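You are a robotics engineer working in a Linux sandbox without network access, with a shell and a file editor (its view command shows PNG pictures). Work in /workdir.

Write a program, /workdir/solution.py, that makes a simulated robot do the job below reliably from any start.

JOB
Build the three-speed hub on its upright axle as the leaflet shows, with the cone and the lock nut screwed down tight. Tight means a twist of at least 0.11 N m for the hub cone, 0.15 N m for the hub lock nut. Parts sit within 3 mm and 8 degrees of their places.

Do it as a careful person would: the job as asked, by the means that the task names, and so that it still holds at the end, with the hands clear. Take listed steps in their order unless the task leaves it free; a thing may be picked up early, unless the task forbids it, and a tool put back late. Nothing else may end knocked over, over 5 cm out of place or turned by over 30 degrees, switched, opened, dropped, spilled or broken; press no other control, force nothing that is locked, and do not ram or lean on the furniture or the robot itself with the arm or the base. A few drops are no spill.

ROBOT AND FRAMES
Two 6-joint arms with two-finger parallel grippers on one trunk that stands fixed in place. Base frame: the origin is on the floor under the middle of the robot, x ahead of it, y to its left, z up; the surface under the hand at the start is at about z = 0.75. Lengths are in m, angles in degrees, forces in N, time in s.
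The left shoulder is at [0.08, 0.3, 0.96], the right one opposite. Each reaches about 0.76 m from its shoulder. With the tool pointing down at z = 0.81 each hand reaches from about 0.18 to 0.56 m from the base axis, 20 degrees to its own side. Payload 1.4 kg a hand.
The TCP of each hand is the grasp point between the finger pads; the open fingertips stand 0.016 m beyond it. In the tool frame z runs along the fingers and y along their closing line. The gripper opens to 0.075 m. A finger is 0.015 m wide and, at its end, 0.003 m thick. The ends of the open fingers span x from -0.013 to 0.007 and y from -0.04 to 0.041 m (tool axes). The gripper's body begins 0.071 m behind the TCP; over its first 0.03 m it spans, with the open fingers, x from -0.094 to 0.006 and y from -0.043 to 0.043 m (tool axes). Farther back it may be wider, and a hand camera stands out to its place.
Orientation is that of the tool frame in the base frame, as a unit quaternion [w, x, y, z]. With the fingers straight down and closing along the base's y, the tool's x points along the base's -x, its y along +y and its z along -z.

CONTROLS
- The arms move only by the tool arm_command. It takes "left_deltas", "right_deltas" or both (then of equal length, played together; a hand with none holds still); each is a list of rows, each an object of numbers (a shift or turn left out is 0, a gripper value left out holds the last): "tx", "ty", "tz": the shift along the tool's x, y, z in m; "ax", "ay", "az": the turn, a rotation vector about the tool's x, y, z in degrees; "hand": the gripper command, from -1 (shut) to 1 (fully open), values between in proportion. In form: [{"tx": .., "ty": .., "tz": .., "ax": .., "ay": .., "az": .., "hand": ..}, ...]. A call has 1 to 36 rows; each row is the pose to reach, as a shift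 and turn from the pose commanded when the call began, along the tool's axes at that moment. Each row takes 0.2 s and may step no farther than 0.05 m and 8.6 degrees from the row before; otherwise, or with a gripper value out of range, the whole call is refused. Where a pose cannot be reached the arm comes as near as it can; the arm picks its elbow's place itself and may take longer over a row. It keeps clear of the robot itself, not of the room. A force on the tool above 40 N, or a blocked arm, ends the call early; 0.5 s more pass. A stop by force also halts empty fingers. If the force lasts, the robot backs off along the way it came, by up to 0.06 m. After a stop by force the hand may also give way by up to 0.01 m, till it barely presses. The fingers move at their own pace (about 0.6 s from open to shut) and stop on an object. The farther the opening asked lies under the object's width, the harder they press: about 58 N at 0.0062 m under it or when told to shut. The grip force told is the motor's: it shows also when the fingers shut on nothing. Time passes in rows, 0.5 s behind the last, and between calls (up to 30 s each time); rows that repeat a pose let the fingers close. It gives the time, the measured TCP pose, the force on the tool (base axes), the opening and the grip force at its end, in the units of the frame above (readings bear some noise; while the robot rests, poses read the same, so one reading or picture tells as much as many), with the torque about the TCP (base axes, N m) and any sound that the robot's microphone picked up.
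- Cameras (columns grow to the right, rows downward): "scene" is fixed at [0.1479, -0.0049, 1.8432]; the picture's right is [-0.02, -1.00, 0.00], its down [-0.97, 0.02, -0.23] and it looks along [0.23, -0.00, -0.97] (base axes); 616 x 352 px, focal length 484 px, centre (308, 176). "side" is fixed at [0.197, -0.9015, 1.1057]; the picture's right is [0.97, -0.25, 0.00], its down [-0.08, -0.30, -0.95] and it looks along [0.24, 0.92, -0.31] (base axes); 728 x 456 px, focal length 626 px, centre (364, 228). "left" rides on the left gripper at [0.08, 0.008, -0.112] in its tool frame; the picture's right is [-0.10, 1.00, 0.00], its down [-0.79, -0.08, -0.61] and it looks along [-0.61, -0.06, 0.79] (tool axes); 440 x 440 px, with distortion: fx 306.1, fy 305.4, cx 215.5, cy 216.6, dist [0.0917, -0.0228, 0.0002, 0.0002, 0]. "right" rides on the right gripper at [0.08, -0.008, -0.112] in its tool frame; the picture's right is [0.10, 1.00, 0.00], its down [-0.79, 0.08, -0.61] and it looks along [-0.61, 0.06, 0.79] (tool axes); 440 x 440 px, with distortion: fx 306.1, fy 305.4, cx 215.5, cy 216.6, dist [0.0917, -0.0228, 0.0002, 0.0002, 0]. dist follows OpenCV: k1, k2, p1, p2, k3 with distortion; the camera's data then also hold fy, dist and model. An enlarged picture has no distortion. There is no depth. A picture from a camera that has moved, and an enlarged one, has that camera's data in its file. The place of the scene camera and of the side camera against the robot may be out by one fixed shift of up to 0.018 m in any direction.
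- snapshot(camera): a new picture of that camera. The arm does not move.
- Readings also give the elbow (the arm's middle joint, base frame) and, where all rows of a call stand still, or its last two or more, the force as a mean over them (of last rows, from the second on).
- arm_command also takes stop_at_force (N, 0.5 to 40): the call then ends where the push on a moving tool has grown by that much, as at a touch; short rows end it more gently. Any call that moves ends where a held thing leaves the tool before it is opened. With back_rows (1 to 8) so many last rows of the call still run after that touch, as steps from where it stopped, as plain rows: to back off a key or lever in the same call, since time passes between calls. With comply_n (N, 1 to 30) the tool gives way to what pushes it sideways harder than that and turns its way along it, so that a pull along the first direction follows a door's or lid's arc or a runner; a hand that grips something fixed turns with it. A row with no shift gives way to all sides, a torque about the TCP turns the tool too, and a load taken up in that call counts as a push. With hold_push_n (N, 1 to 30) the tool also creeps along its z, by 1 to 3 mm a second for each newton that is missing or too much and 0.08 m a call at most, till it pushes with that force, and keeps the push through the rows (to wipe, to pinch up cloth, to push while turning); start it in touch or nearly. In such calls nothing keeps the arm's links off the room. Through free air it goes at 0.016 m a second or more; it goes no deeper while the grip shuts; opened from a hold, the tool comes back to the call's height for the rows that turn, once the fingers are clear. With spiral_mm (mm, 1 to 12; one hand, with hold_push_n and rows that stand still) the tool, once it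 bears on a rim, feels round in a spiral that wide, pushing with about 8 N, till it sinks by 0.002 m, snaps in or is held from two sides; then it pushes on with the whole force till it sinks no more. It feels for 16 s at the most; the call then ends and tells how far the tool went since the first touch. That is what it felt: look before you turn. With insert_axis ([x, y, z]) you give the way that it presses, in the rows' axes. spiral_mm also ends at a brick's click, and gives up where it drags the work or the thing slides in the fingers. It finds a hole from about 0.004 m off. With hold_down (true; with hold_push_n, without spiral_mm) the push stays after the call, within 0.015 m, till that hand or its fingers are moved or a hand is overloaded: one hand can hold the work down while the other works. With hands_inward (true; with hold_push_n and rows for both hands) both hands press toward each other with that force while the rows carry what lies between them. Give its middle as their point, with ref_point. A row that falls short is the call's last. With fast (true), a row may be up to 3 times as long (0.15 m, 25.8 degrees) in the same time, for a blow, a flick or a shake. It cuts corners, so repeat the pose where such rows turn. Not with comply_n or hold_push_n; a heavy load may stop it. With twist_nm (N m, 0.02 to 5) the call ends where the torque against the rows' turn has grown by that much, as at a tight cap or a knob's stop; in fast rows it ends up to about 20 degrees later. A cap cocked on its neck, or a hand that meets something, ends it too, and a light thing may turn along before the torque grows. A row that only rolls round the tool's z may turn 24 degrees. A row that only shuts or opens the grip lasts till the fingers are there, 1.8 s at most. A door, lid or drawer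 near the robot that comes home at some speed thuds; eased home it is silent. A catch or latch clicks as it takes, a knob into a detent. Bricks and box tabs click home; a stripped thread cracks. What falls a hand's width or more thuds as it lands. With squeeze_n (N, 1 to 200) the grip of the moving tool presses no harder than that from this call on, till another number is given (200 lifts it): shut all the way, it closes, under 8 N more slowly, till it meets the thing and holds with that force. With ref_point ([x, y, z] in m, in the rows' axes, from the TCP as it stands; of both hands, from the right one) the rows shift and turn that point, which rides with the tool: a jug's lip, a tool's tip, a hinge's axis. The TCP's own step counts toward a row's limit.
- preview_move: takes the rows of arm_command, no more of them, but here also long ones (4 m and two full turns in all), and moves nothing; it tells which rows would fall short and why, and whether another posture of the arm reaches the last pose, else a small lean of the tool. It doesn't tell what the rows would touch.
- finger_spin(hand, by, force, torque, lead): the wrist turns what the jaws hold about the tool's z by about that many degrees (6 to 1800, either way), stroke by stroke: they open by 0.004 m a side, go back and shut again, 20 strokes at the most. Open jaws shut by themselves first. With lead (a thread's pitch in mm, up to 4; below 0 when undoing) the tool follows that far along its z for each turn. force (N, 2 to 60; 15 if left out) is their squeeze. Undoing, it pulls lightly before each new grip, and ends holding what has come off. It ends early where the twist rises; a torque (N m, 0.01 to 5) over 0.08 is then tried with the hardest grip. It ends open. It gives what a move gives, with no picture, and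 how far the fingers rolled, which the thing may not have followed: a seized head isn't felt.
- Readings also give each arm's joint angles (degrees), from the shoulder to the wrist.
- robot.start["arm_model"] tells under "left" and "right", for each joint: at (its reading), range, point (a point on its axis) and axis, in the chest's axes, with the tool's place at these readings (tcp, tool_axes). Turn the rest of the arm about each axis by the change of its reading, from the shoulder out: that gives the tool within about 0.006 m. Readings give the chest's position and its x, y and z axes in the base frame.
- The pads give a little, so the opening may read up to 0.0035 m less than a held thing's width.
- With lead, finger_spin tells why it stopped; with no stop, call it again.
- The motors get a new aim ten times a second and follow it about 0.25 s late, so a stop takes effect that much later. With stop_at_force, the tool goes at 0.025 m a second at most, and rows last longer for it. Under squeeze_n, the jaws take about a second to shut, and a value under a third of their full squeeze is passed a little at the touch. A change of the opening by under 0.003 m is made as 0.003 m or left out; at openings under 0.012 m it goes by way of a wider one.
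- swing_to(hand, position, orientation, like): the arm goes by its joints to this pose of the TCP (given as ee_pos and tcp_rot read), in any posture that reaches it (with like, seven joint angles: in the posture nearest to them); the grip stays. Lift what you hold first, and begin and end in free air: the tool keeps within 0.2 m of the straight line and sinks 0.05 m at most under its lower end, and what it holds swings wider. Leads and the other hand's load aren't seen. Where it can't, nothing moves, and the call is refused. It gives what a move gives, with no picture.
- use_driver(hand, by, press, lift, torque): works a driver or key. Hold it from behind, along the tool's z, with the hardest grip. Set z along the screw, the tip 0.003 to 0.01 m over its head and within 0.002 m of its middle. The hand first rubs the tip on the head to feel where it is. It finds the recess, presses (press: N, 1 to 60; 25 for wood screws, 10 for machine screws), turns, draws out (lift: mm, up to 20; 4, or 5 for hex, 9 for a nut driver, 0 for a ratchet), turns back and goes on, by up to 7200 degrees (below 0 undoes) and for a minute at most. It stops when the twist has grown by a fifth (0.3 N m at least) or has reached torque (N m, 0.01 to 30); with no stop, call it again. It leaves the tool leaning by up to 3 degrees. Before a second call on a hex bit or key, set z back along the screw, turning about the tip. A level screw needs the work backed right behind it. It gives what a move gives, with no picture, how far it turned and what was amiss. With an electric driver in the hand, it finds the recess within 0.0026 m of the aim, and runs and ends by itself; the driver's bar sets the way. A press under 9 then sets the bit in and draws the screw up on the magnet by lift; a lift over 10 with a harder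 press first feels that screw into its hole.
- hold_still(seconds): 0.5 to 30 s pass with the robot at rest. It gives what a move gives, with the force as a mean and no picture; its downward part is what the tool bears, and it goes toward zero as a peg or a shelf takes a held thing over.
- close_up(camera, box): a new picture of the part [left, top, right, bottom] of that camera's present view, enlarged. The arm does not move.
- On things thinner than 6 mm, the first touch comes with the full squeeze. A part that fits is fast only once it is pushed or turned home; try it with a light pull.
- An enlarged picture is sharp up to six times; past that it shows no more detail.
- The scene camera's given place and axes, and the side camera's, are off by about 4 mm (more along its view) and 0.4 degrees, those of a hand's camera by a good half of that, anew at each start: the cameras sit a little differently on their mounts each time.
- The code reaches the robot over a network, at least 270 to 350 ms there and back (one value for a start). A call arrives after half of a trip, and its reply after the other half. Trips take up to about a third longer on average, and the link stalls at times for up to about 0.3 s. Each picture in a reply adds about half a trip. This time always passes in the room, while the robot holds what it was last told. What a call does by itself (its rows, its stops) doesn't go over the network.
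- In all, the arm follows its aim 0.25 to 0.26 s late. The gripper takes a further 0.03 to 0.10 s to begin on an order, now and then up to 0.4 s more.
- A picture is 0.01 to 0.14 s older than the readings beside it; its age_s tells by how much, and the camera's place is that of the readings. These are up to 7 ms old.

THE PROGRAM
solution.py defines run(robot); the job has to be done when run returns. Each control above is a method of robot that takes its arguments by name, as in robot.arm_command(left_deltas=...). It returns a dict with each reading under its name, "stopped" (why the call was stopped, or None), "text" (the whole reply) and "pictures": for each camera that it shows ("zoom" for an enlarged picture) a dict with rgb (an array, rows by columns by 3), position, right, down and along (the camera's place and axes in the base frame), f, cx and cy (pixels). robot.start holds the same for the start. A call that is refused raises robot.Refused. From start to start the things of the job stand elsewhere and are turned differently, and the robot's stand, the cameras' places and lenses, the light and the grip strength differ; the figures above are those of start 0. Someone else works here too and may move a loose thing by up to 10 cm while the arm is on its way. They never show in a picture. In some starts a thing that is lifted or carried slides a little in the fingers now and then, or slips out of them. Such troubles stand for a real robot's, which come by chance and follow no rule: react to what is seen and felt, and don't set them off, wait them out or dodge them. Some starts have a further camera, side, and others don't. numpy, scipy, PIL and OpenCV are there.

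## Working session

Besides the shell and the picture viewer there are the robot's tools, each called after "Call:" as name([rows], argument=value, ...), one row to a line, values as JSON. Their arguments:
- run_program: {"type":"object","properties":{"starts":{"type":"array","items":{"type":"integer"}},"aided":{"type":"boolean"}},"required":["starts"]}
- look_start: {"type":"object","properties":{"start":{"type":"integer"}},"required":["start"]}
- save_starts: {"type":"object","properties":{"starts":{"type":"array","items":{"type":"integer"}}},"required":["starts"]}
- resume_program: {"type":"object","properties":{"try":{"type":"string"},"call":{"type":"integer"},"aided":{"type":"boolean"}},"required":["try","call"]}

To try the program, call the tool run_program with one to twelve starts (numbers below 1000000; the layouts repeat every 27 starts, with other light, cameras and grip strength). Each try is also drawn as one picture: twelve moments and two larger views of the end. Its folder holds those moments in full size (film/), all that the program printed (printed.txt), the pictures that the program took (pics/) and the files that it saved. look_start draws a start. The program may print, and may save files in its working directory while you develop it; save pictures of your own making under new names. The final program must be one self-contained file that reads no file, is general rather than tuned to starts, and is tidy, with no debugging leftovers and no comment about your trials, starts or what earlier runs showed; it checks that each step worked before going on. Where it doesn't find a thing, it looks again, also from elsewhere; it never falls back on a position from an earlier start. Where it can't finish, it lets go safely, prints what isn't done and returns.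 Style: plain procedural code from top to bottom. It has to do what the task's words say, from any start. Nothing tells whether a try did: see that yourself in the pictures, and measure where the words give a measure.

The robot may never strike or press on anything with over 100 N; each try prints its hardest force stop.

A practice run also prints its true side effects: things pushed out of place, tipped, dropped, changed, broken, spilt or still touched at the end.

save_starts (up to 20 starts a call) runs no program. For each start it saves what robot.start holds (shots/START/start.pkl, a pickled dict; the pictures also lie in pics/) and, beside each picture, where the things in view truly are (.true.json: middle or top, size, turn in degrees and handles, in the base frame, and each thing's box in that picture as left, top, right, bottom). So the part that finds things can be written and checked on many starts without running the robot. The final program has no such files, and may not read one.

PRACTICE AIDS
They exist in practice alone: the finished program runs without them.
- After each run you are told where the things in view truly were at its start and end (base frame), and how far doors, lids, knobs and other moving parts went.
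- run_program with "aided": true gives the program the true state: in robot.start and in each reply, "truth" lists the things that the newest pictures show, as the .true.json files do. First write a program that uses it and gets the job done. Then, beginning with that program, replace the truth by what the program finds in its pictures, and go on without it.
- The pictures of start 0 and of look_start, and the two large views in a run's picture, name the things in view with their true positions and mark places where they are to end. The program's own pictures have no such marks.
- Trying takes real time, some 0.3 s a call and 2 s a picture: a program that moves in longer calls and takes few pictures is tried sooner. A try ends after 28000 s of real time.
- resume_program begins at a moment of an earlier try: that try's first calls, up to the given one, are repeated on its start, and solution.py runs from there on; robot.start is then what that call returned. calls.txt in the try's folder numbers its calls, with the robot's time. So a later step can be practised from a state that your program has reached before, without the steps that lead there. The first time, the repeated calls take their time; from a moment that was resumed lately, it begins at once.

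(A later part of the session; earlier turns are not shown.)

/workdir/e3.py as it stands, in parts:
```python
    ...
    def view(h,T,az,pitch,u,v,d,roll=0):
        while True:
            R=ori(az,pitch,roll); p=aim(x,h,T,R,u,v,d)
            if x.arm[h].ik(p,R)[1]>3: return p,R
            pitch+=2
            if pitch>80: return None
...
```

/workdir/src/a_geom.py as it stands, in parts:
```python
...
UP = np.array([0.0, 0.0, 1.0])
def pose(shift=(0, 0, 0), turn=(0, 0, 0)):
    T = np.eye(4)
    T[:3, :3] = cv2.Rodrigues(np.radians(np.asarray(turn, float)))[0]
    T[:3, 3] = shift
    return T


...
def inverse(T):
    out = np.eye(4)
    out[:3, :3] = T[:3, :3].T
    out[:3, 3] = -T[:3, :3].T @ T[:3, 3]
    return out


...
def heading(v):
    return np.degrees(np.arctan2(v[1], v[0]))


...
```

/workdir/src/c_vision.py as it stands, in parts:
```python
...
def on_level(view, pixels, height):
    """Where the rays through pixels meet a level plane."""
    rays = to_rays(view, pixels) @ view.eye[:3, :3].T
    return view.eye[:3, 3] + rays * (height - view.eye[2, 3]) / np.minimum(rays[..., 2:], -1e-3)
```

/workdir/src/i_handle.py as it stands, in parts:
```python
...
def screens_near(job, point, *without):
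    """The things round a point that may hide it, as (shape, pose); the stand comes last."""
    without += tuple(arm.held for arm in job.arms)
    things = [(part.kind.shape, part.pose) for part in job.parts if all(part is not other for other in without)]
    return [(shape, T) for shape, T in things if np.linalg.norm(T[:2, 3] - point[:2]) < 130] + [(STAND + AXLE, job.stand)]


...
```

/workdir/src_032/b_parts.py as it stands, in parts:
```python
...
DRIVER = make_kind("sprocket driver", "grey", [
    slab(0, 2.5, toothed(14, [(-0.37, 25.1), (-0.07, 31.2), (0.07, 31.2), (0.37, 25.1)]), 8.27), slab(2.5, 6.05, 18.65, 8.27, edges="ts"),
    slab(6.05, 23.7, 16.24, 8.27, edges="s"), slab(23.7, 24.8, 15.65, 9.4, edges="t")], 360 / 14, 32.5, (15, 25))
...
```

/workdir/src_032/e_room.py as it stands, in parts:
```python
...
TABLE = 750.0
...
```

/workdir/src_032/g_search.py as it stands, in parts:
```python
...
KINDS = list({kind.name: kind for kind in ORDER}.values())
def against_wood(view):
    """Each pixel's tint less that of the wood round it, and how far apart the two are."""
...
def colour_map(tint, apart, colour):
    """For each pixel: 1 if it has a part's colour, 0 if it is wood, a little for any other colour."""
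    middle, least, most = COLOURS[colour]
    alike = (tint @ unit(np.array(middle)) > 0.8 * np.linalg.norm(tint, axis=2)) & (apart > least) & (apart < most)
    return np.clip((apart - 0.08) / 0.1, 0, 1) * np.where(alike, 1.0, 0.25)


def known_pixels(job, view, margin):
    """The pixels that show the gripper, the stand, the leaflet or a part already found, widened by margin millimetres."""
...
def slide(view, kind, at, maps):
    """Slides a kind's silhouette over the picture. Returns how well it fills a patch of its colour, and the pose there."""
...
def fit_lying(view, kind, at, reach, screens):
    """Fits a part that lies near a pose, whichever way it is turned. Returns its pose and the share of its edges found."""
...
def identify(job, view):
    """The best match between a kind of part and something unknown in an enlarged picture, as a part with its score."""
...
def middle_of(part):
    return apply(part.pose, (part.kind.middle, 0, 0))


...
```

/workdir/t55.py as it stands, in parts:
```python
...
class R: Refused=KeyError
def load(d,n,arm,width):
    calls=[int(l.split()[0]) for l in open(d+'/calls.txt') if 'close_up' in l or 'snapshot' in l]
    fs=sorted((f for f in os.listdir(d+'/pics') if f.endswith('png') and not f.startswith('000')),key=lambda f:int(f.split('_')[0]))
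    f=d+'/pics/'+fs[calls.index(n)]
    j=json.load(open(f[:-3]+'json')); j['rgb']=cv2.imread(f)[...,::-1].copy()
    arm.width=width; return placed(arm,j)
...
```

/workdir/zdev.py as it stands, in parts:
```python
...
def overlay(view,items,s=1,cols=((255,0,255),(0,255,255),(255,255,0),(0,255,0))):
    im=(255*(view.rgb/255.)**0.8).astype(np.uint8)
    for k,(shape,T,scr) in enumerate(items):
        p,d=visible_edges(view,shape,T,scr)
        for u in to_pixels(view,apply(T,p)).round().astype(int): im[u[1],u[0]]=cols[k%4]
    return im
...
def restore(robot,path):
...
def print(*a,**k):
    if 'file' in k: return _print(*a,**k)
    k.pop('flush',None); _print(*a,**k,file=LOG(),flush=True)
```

```bash
cd /workdir; cat src/k_main.py src/f_survey.py
```

```text
# ---------------------------------------------------------------- the steps of the job

def above_seat(part):
    return part.pose[2, 3] - TABLE - SEATS[part.kind.name]


def seat_held_part(job, arm, gates):
    """Lowers the held part onto the hub and lets it go there."""
    part = arm.held
    bring_home(job, arm, gates)
    let_go(arm)
    part.fitted = True
    if part.kind.name not in TWISTS:
        part.pose = raised(part.pose, -above_seat(part))


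def fit_part(job, part, way):
    """Takes a part from the table to its seat."""
    kind, arm, watcher = part.kind, way.arm, other_arm(job, way.arm)
    note("WAY", kind.name, arm.side, way.pitch, way.grip, way.gap, way.yaw, way.cost)
    base, seat, yaw = free_pins(job, kind)[0], None, way.yaw
    if base is not None:
        watch(job, watcher)
        look_at_hub(job, watcher, base, 0, 10)
        turn = base_turn(job, kind, yaw, way.grip)[0]
        if abs(turn) > 6 and kind is not PLATE:
            turn_on_axle(job, base, turn)
        turn, seat = base_turn(job, kind, yaw, way.grip)
        yaw -= turn
    part.base, part.seat = base, seat
    take(job, part, way)
    short = pose(-12 * toward(yaw) * (kind in (PLANET, PAWL)))
    travel(job, arm, short @ over_seat(job, kind, yaw, way.grip, GATES[kind.name][0][0] + 12) @ inverse(arm.grip))
    watch(job, watcher)
    look_in_hand(job, arm)
    seat_held_part(job, arm, GATES[kind.name])


def fetch(job, kind):
    """Brings a part of this kind to the hub or, if no hand can do that well in one go, to a better place on the table."""
    if not lying(job, kind) and job.tried.count("search") < 2:
        job.tried.append("search")
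        search(job)
    if job.tried.count("rescue") < 3 and (rescue := choose_rescue(job)):
        part, pick = rescue
        note("RESCUE", part.kind.name, pick.arm.side, pick.pitch, pick.grip, pick.gap, pick.lowest)
        job.tried.append("rescue")
        take(job, part, pick)
        set_aside(job, pick.arm)
        return park(job, pick.arm)
    wanted = sum(other is kind for other in ORDER) - len(fitted(job, kind))
    parts, berths = sorted(lying(job, kind), key=lambda part: -part.score)[:wanted], {}
    if not parts:
        raise Trouble(f"no {kind.name} is to be seen")
    for gap in (FINGER_GAP, 2.5, 1.5):
        ways = [(way, part) for part in parts if (way := choose_way(job, part, part.pose, berths, gap))]
        way, nearest = min(ways, key=lambda option: option[0].cost, default=(None, None))
        cost = np.inf if way is None else way.cost - 2 * job.tried.count("relay")
        for part in parts if cost > awkward(kind) else ():
            if relay := choose_relay(job, part, berths, gap, cost - 2.5):
                note("RELAY", kind.name, relay.arm.side, relay.pitch, relay.grip, gap, relay.at[:2, 3], cost)
                job.tried += ["relay", relay.spot]
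                take(job, part, relay)
                put_down(job, relay.arm, relay.at)
                return park(job, relay.arm)
        if way is not None:
            return fit_part(job, nearest, way)
    raise Trouble(f"no hand can take the {kind.name}")


def find_on_hub(job, part):
    """Measures with both cameras how high a part sits on its axle or pin. Tells whether it is there at all."""
    arms = sorted(job.arms, key=at_post)
    for arm in arms:
        watch(job, arm)
    if part.kind in (PLANET, PAWL):
        look_at_hub(job, arms[-1], part.base, 0, 25)
    if max(look_at_hub(job, arm, part, rise, twist) for arm, rise, twist in zip(arms[::-1], (9, 3), (25, 5))) > 0.5:
        return True
    half = (GATES[part.kind.name][0][0] + 2 - SEATS[part.kind.name]) / 2
    for arm in arms:
        part.pose = raised(part.pose, half - above_seat(part))
        if look_at_hub(job, arm, part, half + 1.5, 0 if part.kind.period < 60 else 15) > 0.5:
            return True
    return False


def reseat(job, part):
    """Takes hold of a part that hangs above its seat and brings it down."""
    way, kind = choose_swing(job, part, 0), part.kind
    yaws = heading(part.pose[:, 0]) + np.array([90] if kind is PAWL else kind.grips)
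    yaw = yaws[np.abs(wrap(yaws - (heading(job.stand[:3, 3] - part.pose[:3, 3]) if kind is PLANET else (way.low + way.high) / 2))).argmin()]
    arm = way.arm
    straddle(job, way, part, wrap(yaw))
    grip_on_axle(arm, part, yaw, way.pitch, 200)
    arm.held, arm.grip, part.fitted = part, inverse(arm.bias @ tool_now(arm)) @ part.pose, False
    arm.hold = inverse(arm.grip)
    watch(job, other_arm(job, arm))
    seat_held_part(job, arm, [gate for gate in GATES[kind.name] if gate[0] < held_height(arm) + 3])


def secure(job, part):
    """Checks a part that has been put on the hub, and works it home if need be. Tells whether it is done."""
    if not find_on_hub(job, part):
        raise Lost(part, "is not on the hub")
    threaded = part.kind.name in TWISTS
    if threaded and above_seat(part) < 8:
        screw_down(job, part)
        if find_on_hub(job, part) and above_seat(part) < 1.2:
            return True
        raise Trouble(f"the {part.kind.name} is tight short of its seat")
    if above_seat(part) < 1.6:
        return True
    note("HUNG", part.kind.name, above_seat(part))
    reseat(job, part)
    return False


def set_aside(job, arm):
    """Lifts the held part clear and sets it down on a free spot of the table."""
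    part, hold = arm.held, arm.hold
    rise = AXLE_TIP + 10 if over_hub(job, held_pose(arm)) else 20
    if held_height(arm) < rise:
        ease(arm)
        move(arm, raised(arm.aim, rise - held_height(arm) + 8), step=8)
    for spot in free_spots(job, part):
        at = pose((*spot, TABLE), (0, 0, bearing(arm, spot) - yaw_of(hold))) @ pose((-part.kind.middle, 0, 0))
        if best_grips(job, arm, part, at, pitch_of(hold), [round(yaw_of(hold)) % 360]):
            return put_down(job, arm, at)
    raise Trouble(f"there is no room to put the {part.kind.name} down")


def back_off(job, arm):
    """Moves the tool a little way up, outward or back, wherever that gives it more room."""
    solids, points = riding_solids(arm), obstacles(job, arm)
    for shift in ((0, 0, 30), (0, 50 * arm.outward, 10), (-40, 0, 10)):
        start = arm.aim
        gaps = [clearance(job, pose(np.multiply(shift, share)) @ start, solids, points) for share in np.linspace(0, 1, 6)]
        if reaches(arm, pose(shift) @ start, 1) and min(gaps) > min(gaps[0], 6) - 1.5:
            move(arm, pose(shift) @ start, step=8, settle=0)


def free_hand(job, arm):
    """Empties a hand without dropping anything, and parks it."""
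    if arm.held:
        set_aside(job, arm)
    elif arm.opening == 0 and arm.width > 3:
        ease(arm)
        set_fingers(arm, arm.width + 2 * FINGER_GAP)
    if arm.aim[2, 3] < TABLE + AXLE_TIP + 20 and reaches(arm, raised(arm.aim, 25), 1):
        move(arm, raised(arm.aim, 25), step=8, settle=0)
    park(job, arm)


def free_hands(job):
    """Frees both hands, the lower one first; one that is hemmed in backs off and waits for the other."""
    waiting = sorted(job.arms, key=lambda arm: arm.aim[2, 3])
    for _ in range(6):
        arm = waiting.pop(0)
        try:
            free_hand(job, arm)
        except Lost:
            raise
        except Trouble:
            back_off(job, arm)
            waiting.append(arm)
        if not waiting:
            return
    raise Trouble("the hands can't get clear")


def look_again(job, part):
    """Looks for a part that got lost: on the hub if it was lost over it, then on the table round there."""
    place = middle_of(part)
    if place[2] > TABLE + 25 and over_hub(job, part.pose, 100):
        part.pose, part.fitted = job.stand if part.base is None else part.base.pose @ part.seat, True
        part.pose = raised(part.pose, -above_seat(part))
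        job.parts.append(part)
        if find_on_hub(job, part):
            return
        job.parts.pop()
    search(job, place)
    search(job)


def build(job, kind):
    """Does one step of the leaflet, setting right what goes wrong on the way. Tells whether it got done."""
    before, job.tried = len(fitted(job, kind)), []
    lost, upset = None, False
    for _ in range(14):
        try:
            if upset:
                free_hands(job)
                upset = False
            if lost is not None:
                part, lost = lost, None
                look_again(job, part)
            if len(fitted(job, kind)) == before:
                fetch(job, kind)
            elif secure(job, part := next(part for part in fitted(job, kind) if not part.done)):
                part.done = True
                return True
        except Trouble as trouble:
            print(f"Trouble: {trouble}.")
            upset = True
            if isinstance(trouble, Lost):
                lost = trouble.part
                job.parts = [part for part in job.parts if part is not lost]
    return False


def survey(job):
    """Learns the arms' errors, and finds the stand, the table's edges, the leaflet and the parts."""
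    calibrate(job)
    for arm in job.arms:
        arm.lookouts = lookouts(arm)
    search(job, mapping=True)
    for arm in job.arms:
        arm.post = find_post(job, arm)
    note("MISSING", [kind.name for kind in missing(job)], len(job.parts), "STAND", job.stand[:2, 3])


def clear_hands(job):
    """Leaves both hands empty and parked. A part that can't be carried off is set down where it is."""
    for _ in range(3):
        try:
            return free_hands(job)
        except Trouble as trouble:
            print(f"Trouble: {trouble}.")
        for arm in job.arms:
            if arm.held:
                with suppress(Trouble):
                    lower(arm, -3, 10)
                    let_go(arm)


def run(robot):
    cv2.setNumThreads(1)
    job = SimpleNamespace(arms=[make_arm(robot, side) for side in ("right", "left")], parts=[], stand=None, sightings=[], tried=[],
                          fixed_points=np.zeros((0, 3)), table=np.zeros((2, 2)), leaflet=(),
                          walls=TRUNK + (convex(box((-400, 2000), (400, 2000), (0, 2000))),))
    steps = list(ORDER)
    try:
        survey(job)
        note("checkpoint", job, 0)
        while steps and build(job, steps[0]):
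            steps.pop(0)
            note("checkpoint", job, len(ORDER) - len(steps))
    except (Trouble, robot.Refused) as trouble:
        print(f"Trouble: {trouble}.")
    clear_hands(job)
    print("Not done: " + ", ".join(kind.name for kind in steps) + "." if steps else "The hub is built and screwed tight.")
# ---------------------------------------------------------------- learning the arms' errors from the fingers and the stand

def grey_of(view):
    """The tint that a grey thing has in this camera, taken from the gripper's body in a whole picture."""
    return np.median(tints(view)[400:430, 150:280, :2].reshape(-1, 2), 0)


def find_fingers(arm):
    """Measures where the camera truly sits against the open fingers."""
    rims, frame = finger_rims(arm.width)
    views = [snapshot(arm)]
    views += [close_up(arm, apply(views[0].tool, (6, sign * (arm.width / 2 + 4), 2)), 50, views[0].eye) for sign in (1, -1)]
    for view in views:
        view.eye = arm.stated_mount
    spread = (3, 3, 3, 0.05, 0.05, 0.05)
    rough = locate(views[:1], rims, frame, spread, reach=5, widths=(1, 0.5), bare=True)[0]
    fine, found = locate(views[1:], rims, rough, spread, widths=(0.7, 0.35, 0.17, 0.1), bare=True)
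    return frame @ inverse(fine) @ arm.stated_mount, found


def spot_stand(view, grey):
    """The middle of the stand's blue foot, roughly, or None."""
    tint = tints(view)[..., :2] - grey
    blue = cv2.morphologyEx(((tint[..., 0] < -0.13) & (tint[..., 1] < -0.13)).astype(np.uint8), cv2.MORPH_CLOSE, np.ones((9, 9)))
    count, labels, stats, _ = cv2.connectedComponentsWithStats(blue)
    for k in 1 + np.argsort(-stats[1:count, cv2.CC_STAT_AREA])[:3]:
        points = on_level(view, np.argwhere(labels == k)[:, ::-1], TABLE + 5)
        low, high = np.percentile(points[:, :2], (1, 99), axis=0)
        if (high - low > (50, 70)).all() and (high - low < 170).all():
            return pose((*(low + high) / 2, TABLE))
    return None


def fit_flaws(job):
    """Fits both arms' flaws and the stand's place to all sightings of the stand."""
    spread = np.r_[30, 30, 1, FLAW_SPREAD, FLAW_SPREAD]

    def unpack(x):
        return pose((*job.stand[:2, 3] + x[:2], TABLE), (0, 0, x[2])), dict(zip(("right", "left"), x[3:].reshape(2, -1) + USUAL_FLAWS))

    def misfit(x):
        stand, flaws = unpack(x)
        errors = [difference(inverse(flawed_pose(arm, joints, flaws[arm.side]) @ arm.mount) @ stand, seen)
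                  for arm, joints, seen in job.sightings]
        return np.r_[np.ravel(np.array(errors) / (0.7, 0.7, 0.7, 0.15, 0.15, 0.15)), x / spread]

    x = np.zeros(len(spread))
    for _ in range(3):
        now = misfit(x)
        slopes = np.array([misfit(x + step) - now for step in np.diag(spread) * 0.01]).T / 0.01
        x -= spread * np.linalg.lstsq(slopes, now, rcond=None)[0]
    job.stand, flaws = unpack(x)
    job.fixed_points = apply(job.stand, STAND_POINTS)
    for arm in job.arms:
        arm.flaws = flaws[arm.side]
        arm.aim = true_pose(arm, arm.command)


def sight_stand(job, arm, reach):
    """Looks at the stand and notes where the camera sees it."""
    view = snapshot(arm)
    guess = spot_stand(view, arm.grey) if reach > 20 else job.stand
    if guess is None:
        return False
    spread = (reach, reach, reach, 3, 3, 3)
    rough, found = max((locate([view], STAND + AXLE, guess @ spin(turn), spread, reach, widths=(6, 3, 1.5, 1)) for turn in ((-3, 0, 3) if reach > 8 else (0,))),
                       key=lambda fit: fit[1])
    near = close_up(arm, apply(rough, (0, 0, 45)), 210, view.eye)
    fine, found = locate([near], STAND + AXLE, rough, spread, widths=(1.5, 0.7, 0.4))
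    if found < 0.5:
        return False
    job.stand = pose((*fine[:2, 3], TABLE)) if job.stand is None else job.stand
    job.sightings.append((arm, solve_joints(arm, near.read)[0], inverse(near.eye) @ fine))
    return True


def calibrate(job):
    for arm in job.arms:
        arm.grey = grey_of(make_view(arm.robot.start["pictures"][arm.side]))
        arm.aim = pose((0, 0, 50)) @ arm.aim
        regain_command(arm)
        park(job, arm)
    for arm in job.arms:
        fits = [find_fingers(arm)]
        for heading_off, pitch in ((32, 20), (45, 20), (20, 25), (32, 8), (32, 35)):
            place = arm.points[0] * (1, 1, 0) + 290 * toward(-arm.outward * heading_off) + (0, 0, 990)
            travel(job, arm, tool_pose(place, -arm.outward * heading_off, pitch))
            fits.append(find_fingers(arm))
            arm.mount = max(fits, key=lambda fit: fit[1])[0]
            if sight_stand(job, arm, 25):
                break
        else:
            raise Trouble("the stand is nowhere to be seen")
        fit_flaws(job)
        target = apply(job.stand, (0, 0, 30))
        for turn, pitch, distance in ((-30, 20, 300), (-40, 45, 300), (0, 42, 290), (35, 42, 300), (30, 20, 280), (0, 10, 330)):
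            yaw = bearing(arm, target) + turn
            poses = (viewpoint(arm, target, yaw, pitch + more, distance, -0.4) for more in range(0, 30, 5))
            goal = next((T for T in poses if reaches(arm, T) and plan_route(job, arm, arm.aim, T)), None)
            if goal is not None:
                travel(job, arm, goal)
                if sight_stand(job, arm, 12):
                    fit_flaws(job)
        park(job, arm)
```

```bash
cd /workdir; cat > t64.py <<'E'
exec(open('t55.py').read().split("def dataset")[0])
import time
def note(*a): pass
d='runs/034_start62'
ims=[]
for n in (70,105,251,262):
    job=restore(R(),d+'/cp_0.pkl'); arm=job.arms[1]
    try: view=load(d,n,arm,0)
    except Exception as e: print(n,e); continue
    tint, apart = against_wood(view)
    free, odd = (cv2.resize(image.astype(np.float32), None, fx=0.25, fy=0.25, interpolation=cv2.INTER_AREA) for image in (~known_pixels(job, view, 1.5), apart > 0.16))
    like=cv2.resize(colour_map(tint, apart, 'grey').astype(np.float32), free.shape[::-1], interpolation=cv2.INTER_AREA)
    kind=DRIVER
    middle = on_level(view, np.array(view.rgb.shape[1::-1]) / 2, TABLE + kind.height / 2) * (1, 1, 0) + UP * TABLE
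    print(n,'middle',middle,view.eye[:3,3])
    for yaw in (0,6.4,12.8,19.3):
        fill,at=slide(view,kind,pose(middle,(0,0,yaw)),(like,odd,free))
        T,f=fit_lying(view,kind,at,3,screens_near(job,at[:3,3]))
        print('  ',yaw,round(fill,2),at[:2,3],T[:3,3],round(heading(T[:,0]),1),round(f,2))
        if yaw in (0,12.8): ims.append(overlay(view,[(kind.shape,inverse(view.eye)@at,[]),(kind.shape,inverse(view.eye)@T,[])]))
cv2.imwrite('m.png',np.vstack([np.hstack([cv2.resize(i,(380,380)) for i in ims[k:k+4]]) for k in (0,4)])[...,::-1])
E
python3 t64.py; grep -n "driver" runs/034_start62/log.txt | head; grep -n " scan " runs/034_start62/log.txt | head -5
```

```text
70 middle [293.37 248.45 750.  ] [ 208.43  269.62 1116.14]
   0 0.67 [299.39 243.13] [301.88 244.36 747.72] 24.4 0.16
   6.4 0.72 [294.07 245.04] [294.89 246.07 749.48] 38.1 0.63
   12.8 0.86 [294.42 245.97] [294.89 246.07 749.47] 38.1 0.63
   19.3 0.7 [294.77 246.9 ] [294.89 246.07 749.48] 38.1 0.63
105 middle [290.3  250.95 750.  ] [ 147.58  330.27 1116.06]
   0 0.67 [298.75 247.99] [298.92 250.7  749.35] -0.2 0.14
   6.4 0.75 [294.2  245.17] [294.58 246.38 749.41] 12.7 0.63
   12.8 0.88 [295.04 246.11] [294.59 246.38 749.38] 12.7 0.63
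   19.3 0.77 [294.89 247.08] [294.58 246.38 749.4 ] 12.7 0.62
251 middle [291.51 249.59 750.  ] [ 152.24  308.18 1117.13]
   0 0.68 [298.97 243.44] [300.77 243.88 749.56] 0.7 0.12
   6.4 0.75 [294.09 245.27] [294.88 245.98 749.6 ] 12.5 0.64
   12.8 0.88 [295.17 246.06] [294.89 245.98 749.59] 12.5 0.64
   19.3 0.74 [295.26 247.02] [294.89 245.98 749.58] 12.5 0.64
262 middle [293.88 249.82 750.  ] [ 144.76  261.97 1116.48]
   0 0.68 [298.93 250.33] [298.67 251.82 750.69] -0.6 0.11
   6.4 0.75 [295.62 245.68] [295.6  246.62 749.49] 12.5 0.61
   12.8 0.88 [296.17 246.46] [295.61 246.62 749.45] 12.5 0.62
   19.3 0.74 [296.72 247.23] [295.6  246.63 749.49] 12.5 0.62
2:70 90 identify pawl plate 0.21 | sprocket driver 0.14 |
55:105 145 identify sprocket driver 0.11 | gear ring 0.07 |
85:180 277 MISSING ['sprocket driver'] 17 STAND [446.3 -52.56]
124:251 379 identify sprocket driver 0.10 | pawl plate 0.09 |
128:262 398 identify sprocket driver 0.09 | gear ring 0.08 |
153:Trouble: no sprocket driver is to be seen.
156:330 516 identify pawl plate 0.21 | sprocket driver 0.14 |
161:342 535 identify sprocket driver 0.09 | gear ring 0.08 |
184:Trouble: no sprocket driver is to be seen.
185:Trouble: no sprocket driver is to be seen.
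1:69 90 scan left [283. 241. 1000.] 0 [200. -230. 740. 425.] [] 23792
15:79 105 scan right [289. -300. 999.] 0 [200. -535. 740. 425.] [] 15840
28:85 115 scan right [467. -301. 1001.] 24 [200. -535. 885. 425.] [array([758., -164., 750.])] 9909
32:90 123 scan left [457. 195. 1002.] 12 [200. -535. 885. 430.] [array([758., -164., 750.])] 6058
50:99 137 scan right [226. -341. 1000.] 0 [195. -540. 885. 430.] [array([758., -164., 750.])] 3844
```

```bash
cd /workdir; cat > t65.py <<'E'
exec(open('t55.py').read().split("def dataset")[0])
import time, copy
from multiprocessing import Pool
def note(*a): pass
def one(d):
    cv2.setNumThreads(1)
    job=restore(R(),d+'/cp_0.pkl'); parts=list(job.parts); out=[]
    L=open(d+'/log.txt').read().split('CHECKPOINT 0')[0].split('\n')
    calls={int(l.split()[0]):l for l in open(d+'/calls.txt') if l[0].isdigit() or l.split()[0].isdigit()}
    ns=sorted({int(l.split()[0]) for l in L if ' identify ' in l})
    for n in ns:
        arm=job.arms[1 if 'left' in calls[n] else 0]
        view=load(d,n,arm,0)
        c=on_level(view,np.array(view.rgb.shape[1::-1])/2,TABLE+8)
        p=min(parts,key=lambda p:np.linalg.norm((middle_of(p)-c)[:2]))
        if np.linalg.norm((middle_of(p)-c)[:2])>p.kind.radius+5: continue
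        job.parts=[q for q in parts if q is not p]
        t=time.process_time(); r=identify(job,view)
        out.append((d[5:],n,p.kind.name,r.kind.name if r else None,r.score if r else 0,np.linalg.norm((middle_of(r)-middle_of(p))[:2]) if r else 99,time.process_time()-t))
    return out
if __name__=='__main__':
    with Pool(os.cpu_count()) as P: res=sum(P.map(one,sorted(glob.glob('runs/034_start*')+glob.glob('runs/032_start*'))),[])
    pickle.dump(res,open(sys.argv[1],'wb'))
    for k in KINDS:
        r=[x for x in res if x[2]==k.name]; s=np.array([x[4] if x[3]==k.name else 0 for x in r])
        print('%-16s n%3d ok%3d'%(k.name,len(r),(s>.44).sum()),np.percentile(s,(10,25,50,90)).round(2),'cpu %.2f'%np.mean([x[6] for x in r]),[(x[0],x[1],x[3],round(x[4],2)) for x in r if x[3]!=k.name and x[4]>.4])
E
nproc; head -3 runs/034_start62/calls.txt | cut -c1-200; time python3 t65.py tmp/id0.pkl
```

```text
2
1 1.1 s swing_to
2 3.0 s arm_command
3 4.0 s swing_to
large ball cage  n  7 ok  7 [0.68 0.69 0.74 0.75] cpu 0.39 []
sprocket driver  n  3 ok  1 [0.   0.   0.   0.54] cpu 0.79 []Traceback (most recent call last):
  File "/workdir/t65.py", line 26, in <module>
    print('%-16s n%3d ok%3d'%(k.name,len(r),(s>.44).sum()),np.percentile(s,(10,25,50,90)).round(2),'cpu %.2f'%np.mean([x[6] for x in r]),[(x[0],x[1],x[3],round(x[4],2)) for x in r if x[3]!=k.name and x[4]>.4])
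                                                           ~~~~~~~~~~~~~^^^^^^^^^^^^^^^^^
    return _quantile_unchecked(
        a, q, axis, out, overwrite_input, method, keepdims, weights)
    return _ureduce(a,
                    func=_quantile_ureduce_func,
    ...<5 lines>...
                    overwrite_input=overwrite_input,
                    method=method)
    r = func(a, **kwargs)
    result = _quantile(arr,
                       quantiles=q,
    ...<2 lines>...
                       out=out,
                       weights=wgt)
    slices_having_nans = np.isnan(arr[-1, ...])
                                  ~~~^^^^^^^^^
IndexError: index -1 is out of bounds for axis 0 with size 0

real	0m57.141s
user	1m50.031s
sys	0m0.874s
```

```bash
cd /workdir; cat src/i_handle.py | head -270
```

```text
# ---------------------------------------------------------------- taking a part and letting it go

def screens_near(job, point, *without):
    """The things round a point that may hide it, as (shape, pose); the stand comes last."""
    without += tuple(arm.held for arm in job.arms)
    things = [(part.kind.shape, part.pose) for part in job.parts if all(part is not other for other in without)]
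    return [(shape, T) for shape, T in things if np.linalg.norm(T[:2, 3] - point[:2]) < 130] + [(STAND + AXLE, job.stand)]


def look_at_part(job, arm, part, reach):
    """Measures a lying part afresh with the arm's camera."""
    kind = part.kind
    middle = apply(part.pose, (kind.middle, 0, kind.height / 2))
    view = close_up(arm, middle, np.hypot(2 * kind.radius, kind.height) + 2 * reach + 8)
    spread, screens = (reach, reach, 1, 0.3, 0.3, 5 if kind.period else 0.01), screens_near(job, middle, part)
    seen, found = locate([view], kind.shape, part.pose, spread, reach, screens, tries=3)
    if reach > 5 and kind.period >= 60:
        turned, better = fit_lying(view, kind, seen, 2, screens)
        if better > max(found + 0.03, 0.5):
            seen, found = turned, better
    note("look", arm, view, kind, seen, found, difference(seen, part.pose))
    if found < 0.42:
        raise Lost(part, "is not where it lay")
    part.pose = pose(seen[:3, 3], (0, 0, heading(seen[:, 0])))


def tilt_freedom(kind):
    """How freely a fit may tilt a held part. The spring's slanted end turns would fake a tilt."""
    return 0.003 if kind is SPRING else 1


def look_in_hand(job, arm):
    """Measures how the held part sits in the fingers, also where it has tipped between them. Returns how far it has moved."""
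    kind, tool = arm.held.kind, tool_now(arm)
    middle = apply(tool @ arm.grip, (kind.middle, 0, kind.height / 2))
    view = close_up(arm, middle, np.hypot(2 * kind.radius, kind.height) + 18)
    spread, screens = (2, 2, 2, *[4 * tilt_freedom(kind)] * 2, 4 if kind.period else 0.01), screens_near(job, middle)
    seen, found = locate([view], kind.shape, view.tool @ arm.grip, spread, 5, screens, tries=4)
    if found < 0.45:
        pivot = inverse(arm.hold) @ pose((kind.middle, 0, np.mean(kind.band)))
        for tilt in (-8, 8, -16, 16, -24, 24):
            grip = pose(pivot[:3, 3], (0, tilt, 0)) @ pose(-pivot[:3, 3]) @ arm.grip
            tipped, better = locate([view], kind.shape, view.tool @ grip, spread, 8, screens)
            if better > max(found + 0.05, 0.45):
                seen, found = tipped, better
    change = difference(seen, view.tool @ arm.grip)
    note("hand", arm, view, kind, seen, found, change)
    if found < 0.27 or lean_of(arm.hold @ inverse(view.tool) @ seen) > 11:
        raise Trouble(f"the {kind.name} does not sit right in the fingers")
    arm.grip = inverse(view.tool) @ seen
    return change


def aim_past(arm, goal, change):
    """The aim after a change, but no farther past the goal than friction and load can ask: more would push on something."""
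    aim = nudged(arm.aim, change)
    past = (aim - goal)[:3, 3]
    return pose(np.r_[past[:2] * min(0, 13 / max(np.hypot(*past[:2]), 1) - 1), max(0, -11 - past[2])]) @ aim


def steer(arm, goal, within, tries=3):
    """Brings the tool to a pose nearby, aiming past it as far as the joints' friction and the load ask."""
    for _ in range(tries):
        error = difference(goal, tool_now(arm))
        note("+", error[:3].round(1))
        turned = np.abs(error[3:]).max() > 0.6
        if np.hypot(*error[:2]) < within and abs(error[2]) < 1 and not turned:
            break
        if not move(arm, aim_past(arm, goal, error * np.repeat((1, turned), 3)), step=4, settle=0):
            raise Trouble(f"the {arm.side} hand met something")
    note("steer", np.round(difference(goal, tool_now(arm)), 1))


def home_in(arm, goal, within, aside=4.5):
    """Brings the tool exactly to a pose nearby. It comes from above and from the left, so that friction and play repeat."""
    for _ in range(4):
        error = difference(goal, tool_now(arm))
        shares = (1 if np.abs(error[:3]).max() > 1.5 else 0.6, np.abs(error[3:]).max() > 0.6)
        aim = aim_past(arm, goal, error * np.repeat(shares, 3))
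        way = [pose(left * toward(yaw_of(aim) + 90) + up * UP) @ aim
               for left, up in ((aside, 10), (aside, 10), (0.45 * aside, 8), (0, 6), (0, 4), (0, 2))]
        way = [T for T in way if reaches(arm, T, 0.5)] + [aim]
        if not follow(arm, between(arm, arm.aim, way[0], 12)[:-1] + way):
            raise Trouble(f"the {arm.side} hand met something")
        error = difference(goal, tool_now(arm))
        note("+", error[:3].round(1))
        if np.hypot(*error[:2]) < within and abs(error[2]) < max(1.3, within) and np.abs(error[3:]).max() < 0.9:
            break
    note("steer", error.round(1))


def close_on(job, arm, part, hold, width):
    """Brings the fingers exactly round a lying part and shuts them; higher up, if they catch something wider below.

    Returns the hold that they have got.
    """
    opening = arm.opening
    for _ in range(3):
        for _ in range(3):
            steer(arm, part.pose @ hold, 0.9)
            look_at_part(job, arm, part, 3)
            off = np.abs(difference(part.pose @ hold, tool_now(arm))[:3]).max()
            if off < 1.3:
                break
        if off > 3.5:
            raise Trouble(f"the fingers can't get round the {part.kind.name}")
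        set_fingers(arm, 0)
        note("width", arm.width, arm.reply[arm.side + "_grasp_force"])
        if -4.5 < arm.width - width < 2.5:
            return hold
        if arm.width < width:
            break
        set_fingers(arm, opening)
        hold = raised(hold, 1.2)
        move(arm, raised(arm.aim, 5), settle=0)
    raise Lost(part, "was missed by the fingers")


def take(job, part, way):
    """Picks a part up from the table."""
    arm, kind = way.arm, part.kind
    hold, width = hold_of(kind, way.grip, way.pitch, way.lowest), width_of(kind, way.grip)
    job.tried.append((arm.side, way.pitch))
    above = kind.height - kind.band[0] + 12
    make_room(job, arm, raised(part.pose @ hold, above))
    set_fingers(arm, width + 2 * way.gap, squeeze_n=15 if way.lowest else 200)
    travel(job, arm, raised(part.pose @ hold, above))
    planned = heading(part.pose[:, 0])
    look_at_part(job, arm, part, 15)
    turn = heading(part.pose[:, 0]) - planned
    if kind.period >= 60 and abs(wrap(turn, kind.period)) > 15:
        raise Trouble(f"the {kind.name} lies otherwise than thought")
    if kind.period:
        part.pose = part.pose @ spin(wrap(turn, kind.period) - turn)
    steer(arm, raised(part.pose @ hold, above - 5), 1.5, 2)
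    if not move(arm, raised(arm.aim, 6 - above), step=7, settle=0):
        raise Trouble(f"the fingers met something on their way to the {kind.name}")
    arm.hold = close_on(job, arm, part, hold, width)
    arm.held, arm.grip, arm.bias = part, inverse(tool_now(arm)) @ part.pose, np.eye(4)
    arm.grip[1, 3] = inverse(hold)[1, 3]
    for rise in (24, 14, 14):
        if held_height(arm) < 11 and not move(arm, raised(arm.aim, rise), step=8, settle=1):
            raise Trouble(f"the {kind.name} did not come up")
    look_in_hand(job, arm)


def held_pose(arm):
    return arm.bias @ tool_now(arm) @ arm.grip


def held_height(arm):
    return held_pose(arm)[2, 3] - TABLE


def ease(arm):
    """Takes back what the tool is aimed below its place, so that it does not spring down when it comes free."""
    pressed = tool_now(arm)[2, 3] - arm.aim[2, 3]
    if pressed > 4:
        move(arm, raised(arm.aim, pressed - 2), settle=0)


def let_go(arm):
    """Opens the fingers a little and lifts them off the part."""
    ease(arm)
    part = arm.held
    part.pose, arm.held = held_pose(arm), None
    set_fingers(arm, arm.width + 1 + 2 * FINGER_GAP)
    move(arm, raised(tool_now(arm), part.kind.height - part.kind.band[0] + 12), step=8, settle=0)


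def lower(arm, height, step, guided=0.0, press=12.0):
    """Lowers the held part to a height, kept on its line for the first guided millimetres. Tells whether it got there.

    Where the part catches, the tool is aimed past it by press millimetres at the most.
    """
    line = held_pose(arm)
    slack = press - max(0, tool_now(arm)[2, 3] - arm.aim[2, 3])
    while (left := held_height(arm) - height) > 0.7 and slack > 0:
        off = (line - held_pose(arm))[:3, 3]
        down = np.clip(left, 2, step)
        if not move(arm, nudged(arm.aim, np.r_[0.7 * off[:2] * (off[2] < guided), -down, 0, 0, 0]), step=6, settle=0):
            return False
        slack = min(press, slack - down + left - (held_height(arm) - height))
        note("+", np.r_[-(line - held_pose(arm))[:2, 3], held_height(arm), arm.reply[arm.side + "_force"][2]].round(1))
    note("lower", height)
    return left <= 0.7


def wiggle(arm, middle, radius, twist=0.0):
    """Draws the aim once round a small circle, twisting to and fro, so that a part that bears on a rim finds its way in."""
    angles = np.arange(0, 450, 45)
    sizes = np.minimum(np.minimum(np.arange(1, 11), np.arange(10, 0, -1)) / 2, 1)
    follow(arm, [nudged(middle, size * np.r_[radius * toward(angle), 0, 0, twist * np.sin(np.radians(2 * angle))])
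                 for angle, size in zip(angles, sizes)] + [middle])


def work_down(arm, height, step, guided=0.0, near=0.0):
    """Lowers the held part to a height, or to within near of it, wiggling it where it catches. Tells whether it got there."""
    line, wiggles = held_pose(arm), 0
    while not lower(arm, height, step, guided) and held_height(arm) > height + near:
        caught = held_height(arm)
        while held_height(arm) > caught - 1.5:
            if wiggles == 4:
                return False
            wiggles += 1
            back = np.clip((line - held_pose(arm))[:3, 3], -4, 4) * (1, 1, 0) * (guided > 0)
            wiggle(arm, pose(back) @ arm.aim, 1.5 + 1.5 * wiggles, 1.5 * wiggles * (arm.held.kind in (PLATE, GEAR_RING, PLANET, CARRIER, CLUTCH)))
            note("wiggle", wiggles, (held_pose(arm) - line)[:2, 3], held_height(arm), arm.reply[arm.side + "_force"])
        guided = 0
    return True


def put_down(job, arm, at):
    """Sets the held part down on the table. One that has tipped in the fingers is let go when its rim touches."""
    part = arm.held
    arm.grip, arm.bias = inverse(arm.hold), np.eye(4)
    make_room(job, arm, raised(at, 25) @ arm.hold)
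    travel(job, arm, raised(at, 25) @ arm.hold)
    lower(arm, -2, 6, press=7)
    if held_height(arm) > 6 + 0.4 * part.kind.radius:
        raise Trouble(f"the {part.kind.name} does not get down to the table")
    let_go(arm)
    part.pose = pose((*part.pose[:2, 3], TABLE), (0, 0, heading(part.pose[:, 0])))
    look_at_part(job, arm, part, 8)


# ---------------------------------------------------------------- lining a part up, with the other hand's camera watching

def find_post(job, arm):
    """The pose from which the arm watches the axle without being in the way."""
    target, points = apply(job.stand, (0, 0, 100)), np.r_[job.fixed_points, apply(job.stand, SHELL.studs)]
    options = [(abs(turn) / 12 + abs(pitch - 32) / 10 + abs(distance - 400) / 35, bearing(arm, target) + turn, pitch, distance)
               for turn in range(-30, 31, 6) for pitch in (26, 32, 38, 44) for distance in (350, 375, 400, 430)]
    for _, yaw, pitch, distance in sorted(options):
        T = viewpoint(arm, target, yaw, pitch, distance, np.tan(np.radians(52.5 - pitch - 34)))
        if reaches(arm, T, 5) and clearance(job, T, gripper_solids(WIDEST), points) > 15:
            return T
    raise Trouble(f"the {arm.side} arm has no place to watch from")


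def make_room(job, arm, goal):
    """Parks the other arm unless it stands at its post and this arm's goal is well away from there."""
    other = other_arm(job, arm)
    if not at_post(other) or arm.outward * (goal[1, 3] - other.aim[1, 3]) < 200:
        park(job, other)


def at_post(arm):
    return arm.post is not None and np.abs(difference(arm.aim, arm.post)).max() < 1


def watch(job, arm):
    """Takes the arm to its post and ties its camera to the stand."""
    if at_post(arm) and arm.opening == WIDEST:
        return
    travel(job, arm, arm.post, settle=1)
    set_fingers(arm, WIDEST)
    view, worker = close_up(arm, apply(job.stand, (0, 0, 60)), 220), other_arm(job, arm)
    screens = screens_near(job, job.stand[:3, 3])[:-1] + [(gripper_solids(worker.width, 0.8), tool_now(worker))]
    seen, found = locate([view], STAND + AXLE, job.stand, (2, 2, 2, 0.2, 0.2, 0.2), 4, screens, (1.5, 0.7, 0.4), tries=3)
    note("anchor", arm, view, SimpleNamespace(shape=STAND + AXLE, name="stand"), seen, found, difference(seen, job.stand))
    arm.bias = job.stand @ inverse(seen) if found > 0.4 else np.eye(4)


def set_pose(job, part, T):
    """Gives a part of the hub a new pose; what sits on its pins goes along."""
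    for other in job.parts:
        if other.fitted and other.base is part:
            set_pose(job, other, T @ inverse(part.pose) @ other.pose)
    part.pose = T
```

```bash
cd /workdir; python3 - <<'E'
s=open('t65.py').read()
s=s.replace("arm=job.arms[1 if 'left' in calls[n] else 0]","arm=job.arms[1 if 'left' in [l for l in L if ' scan ' in l and int(l.split()[0])<n][-1] else 0]")
open('t65.py','w').write(s)
E
time python3 t65.py tmp/id0.pkl
```

```text
large ball cage  n 20 ok 20 [0.69 0.74 0.74 0.78] cpu 0.42 []
sprocket driver  n 23 ok 23 [0.56 0.59 0.62 0.68] cpu 0.80 []
brass ball ring  n 24 ok 24 [0.66 0.72 0.75 0.77] cpu 0.44 []
red spring       n 20 ok 20 [0.62 0.66 0.69 0.76] cpu 0.30 []
sliding clutch   n 21 ok 21 [0.59 0.63 0.7  0.74] cpu 0.94 []
planet carrier   n 23 ok 23 [0.57 0.57 0.63 0.68] cpu 1.01 []
planet gear      n 49 ok 49 [0.54 0.56 0.6  0.68] cpu 0.40 []
gear ring        n 24 ok 23 [0.47 0.49 0.55 0.69] cpu 0.59 []
pawl plate       n 22 ok 22 [0.6  0.61 0.65 0.69] cpu 0.97 []
blue pawl        n 32 ok 32 [0.7  0.77 0.78 0.84] cpu 0.43 []
hub shell        n 16 ok 16 [0.59 0.62 0.63 0.77] cpu 0.43 []
small ball cage  n 20 ok 20 [0.71 0.73 0.74 0.79] cpu 0.43 []
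hub cone         n 23 ok 23 [0.51 0.55 0.59 0.65] cpu 0.81 []
green spacer     n 22 ok 22 [0.69 0.7  0.72 0.77] cpu 0.35 []
lock nut         n 20 ok 20 [0.57 0.62 0.65 0.8 ] cpu 0.52 []
real	1m51.957s
user	3m38.217s
sys	0m1.415s
```

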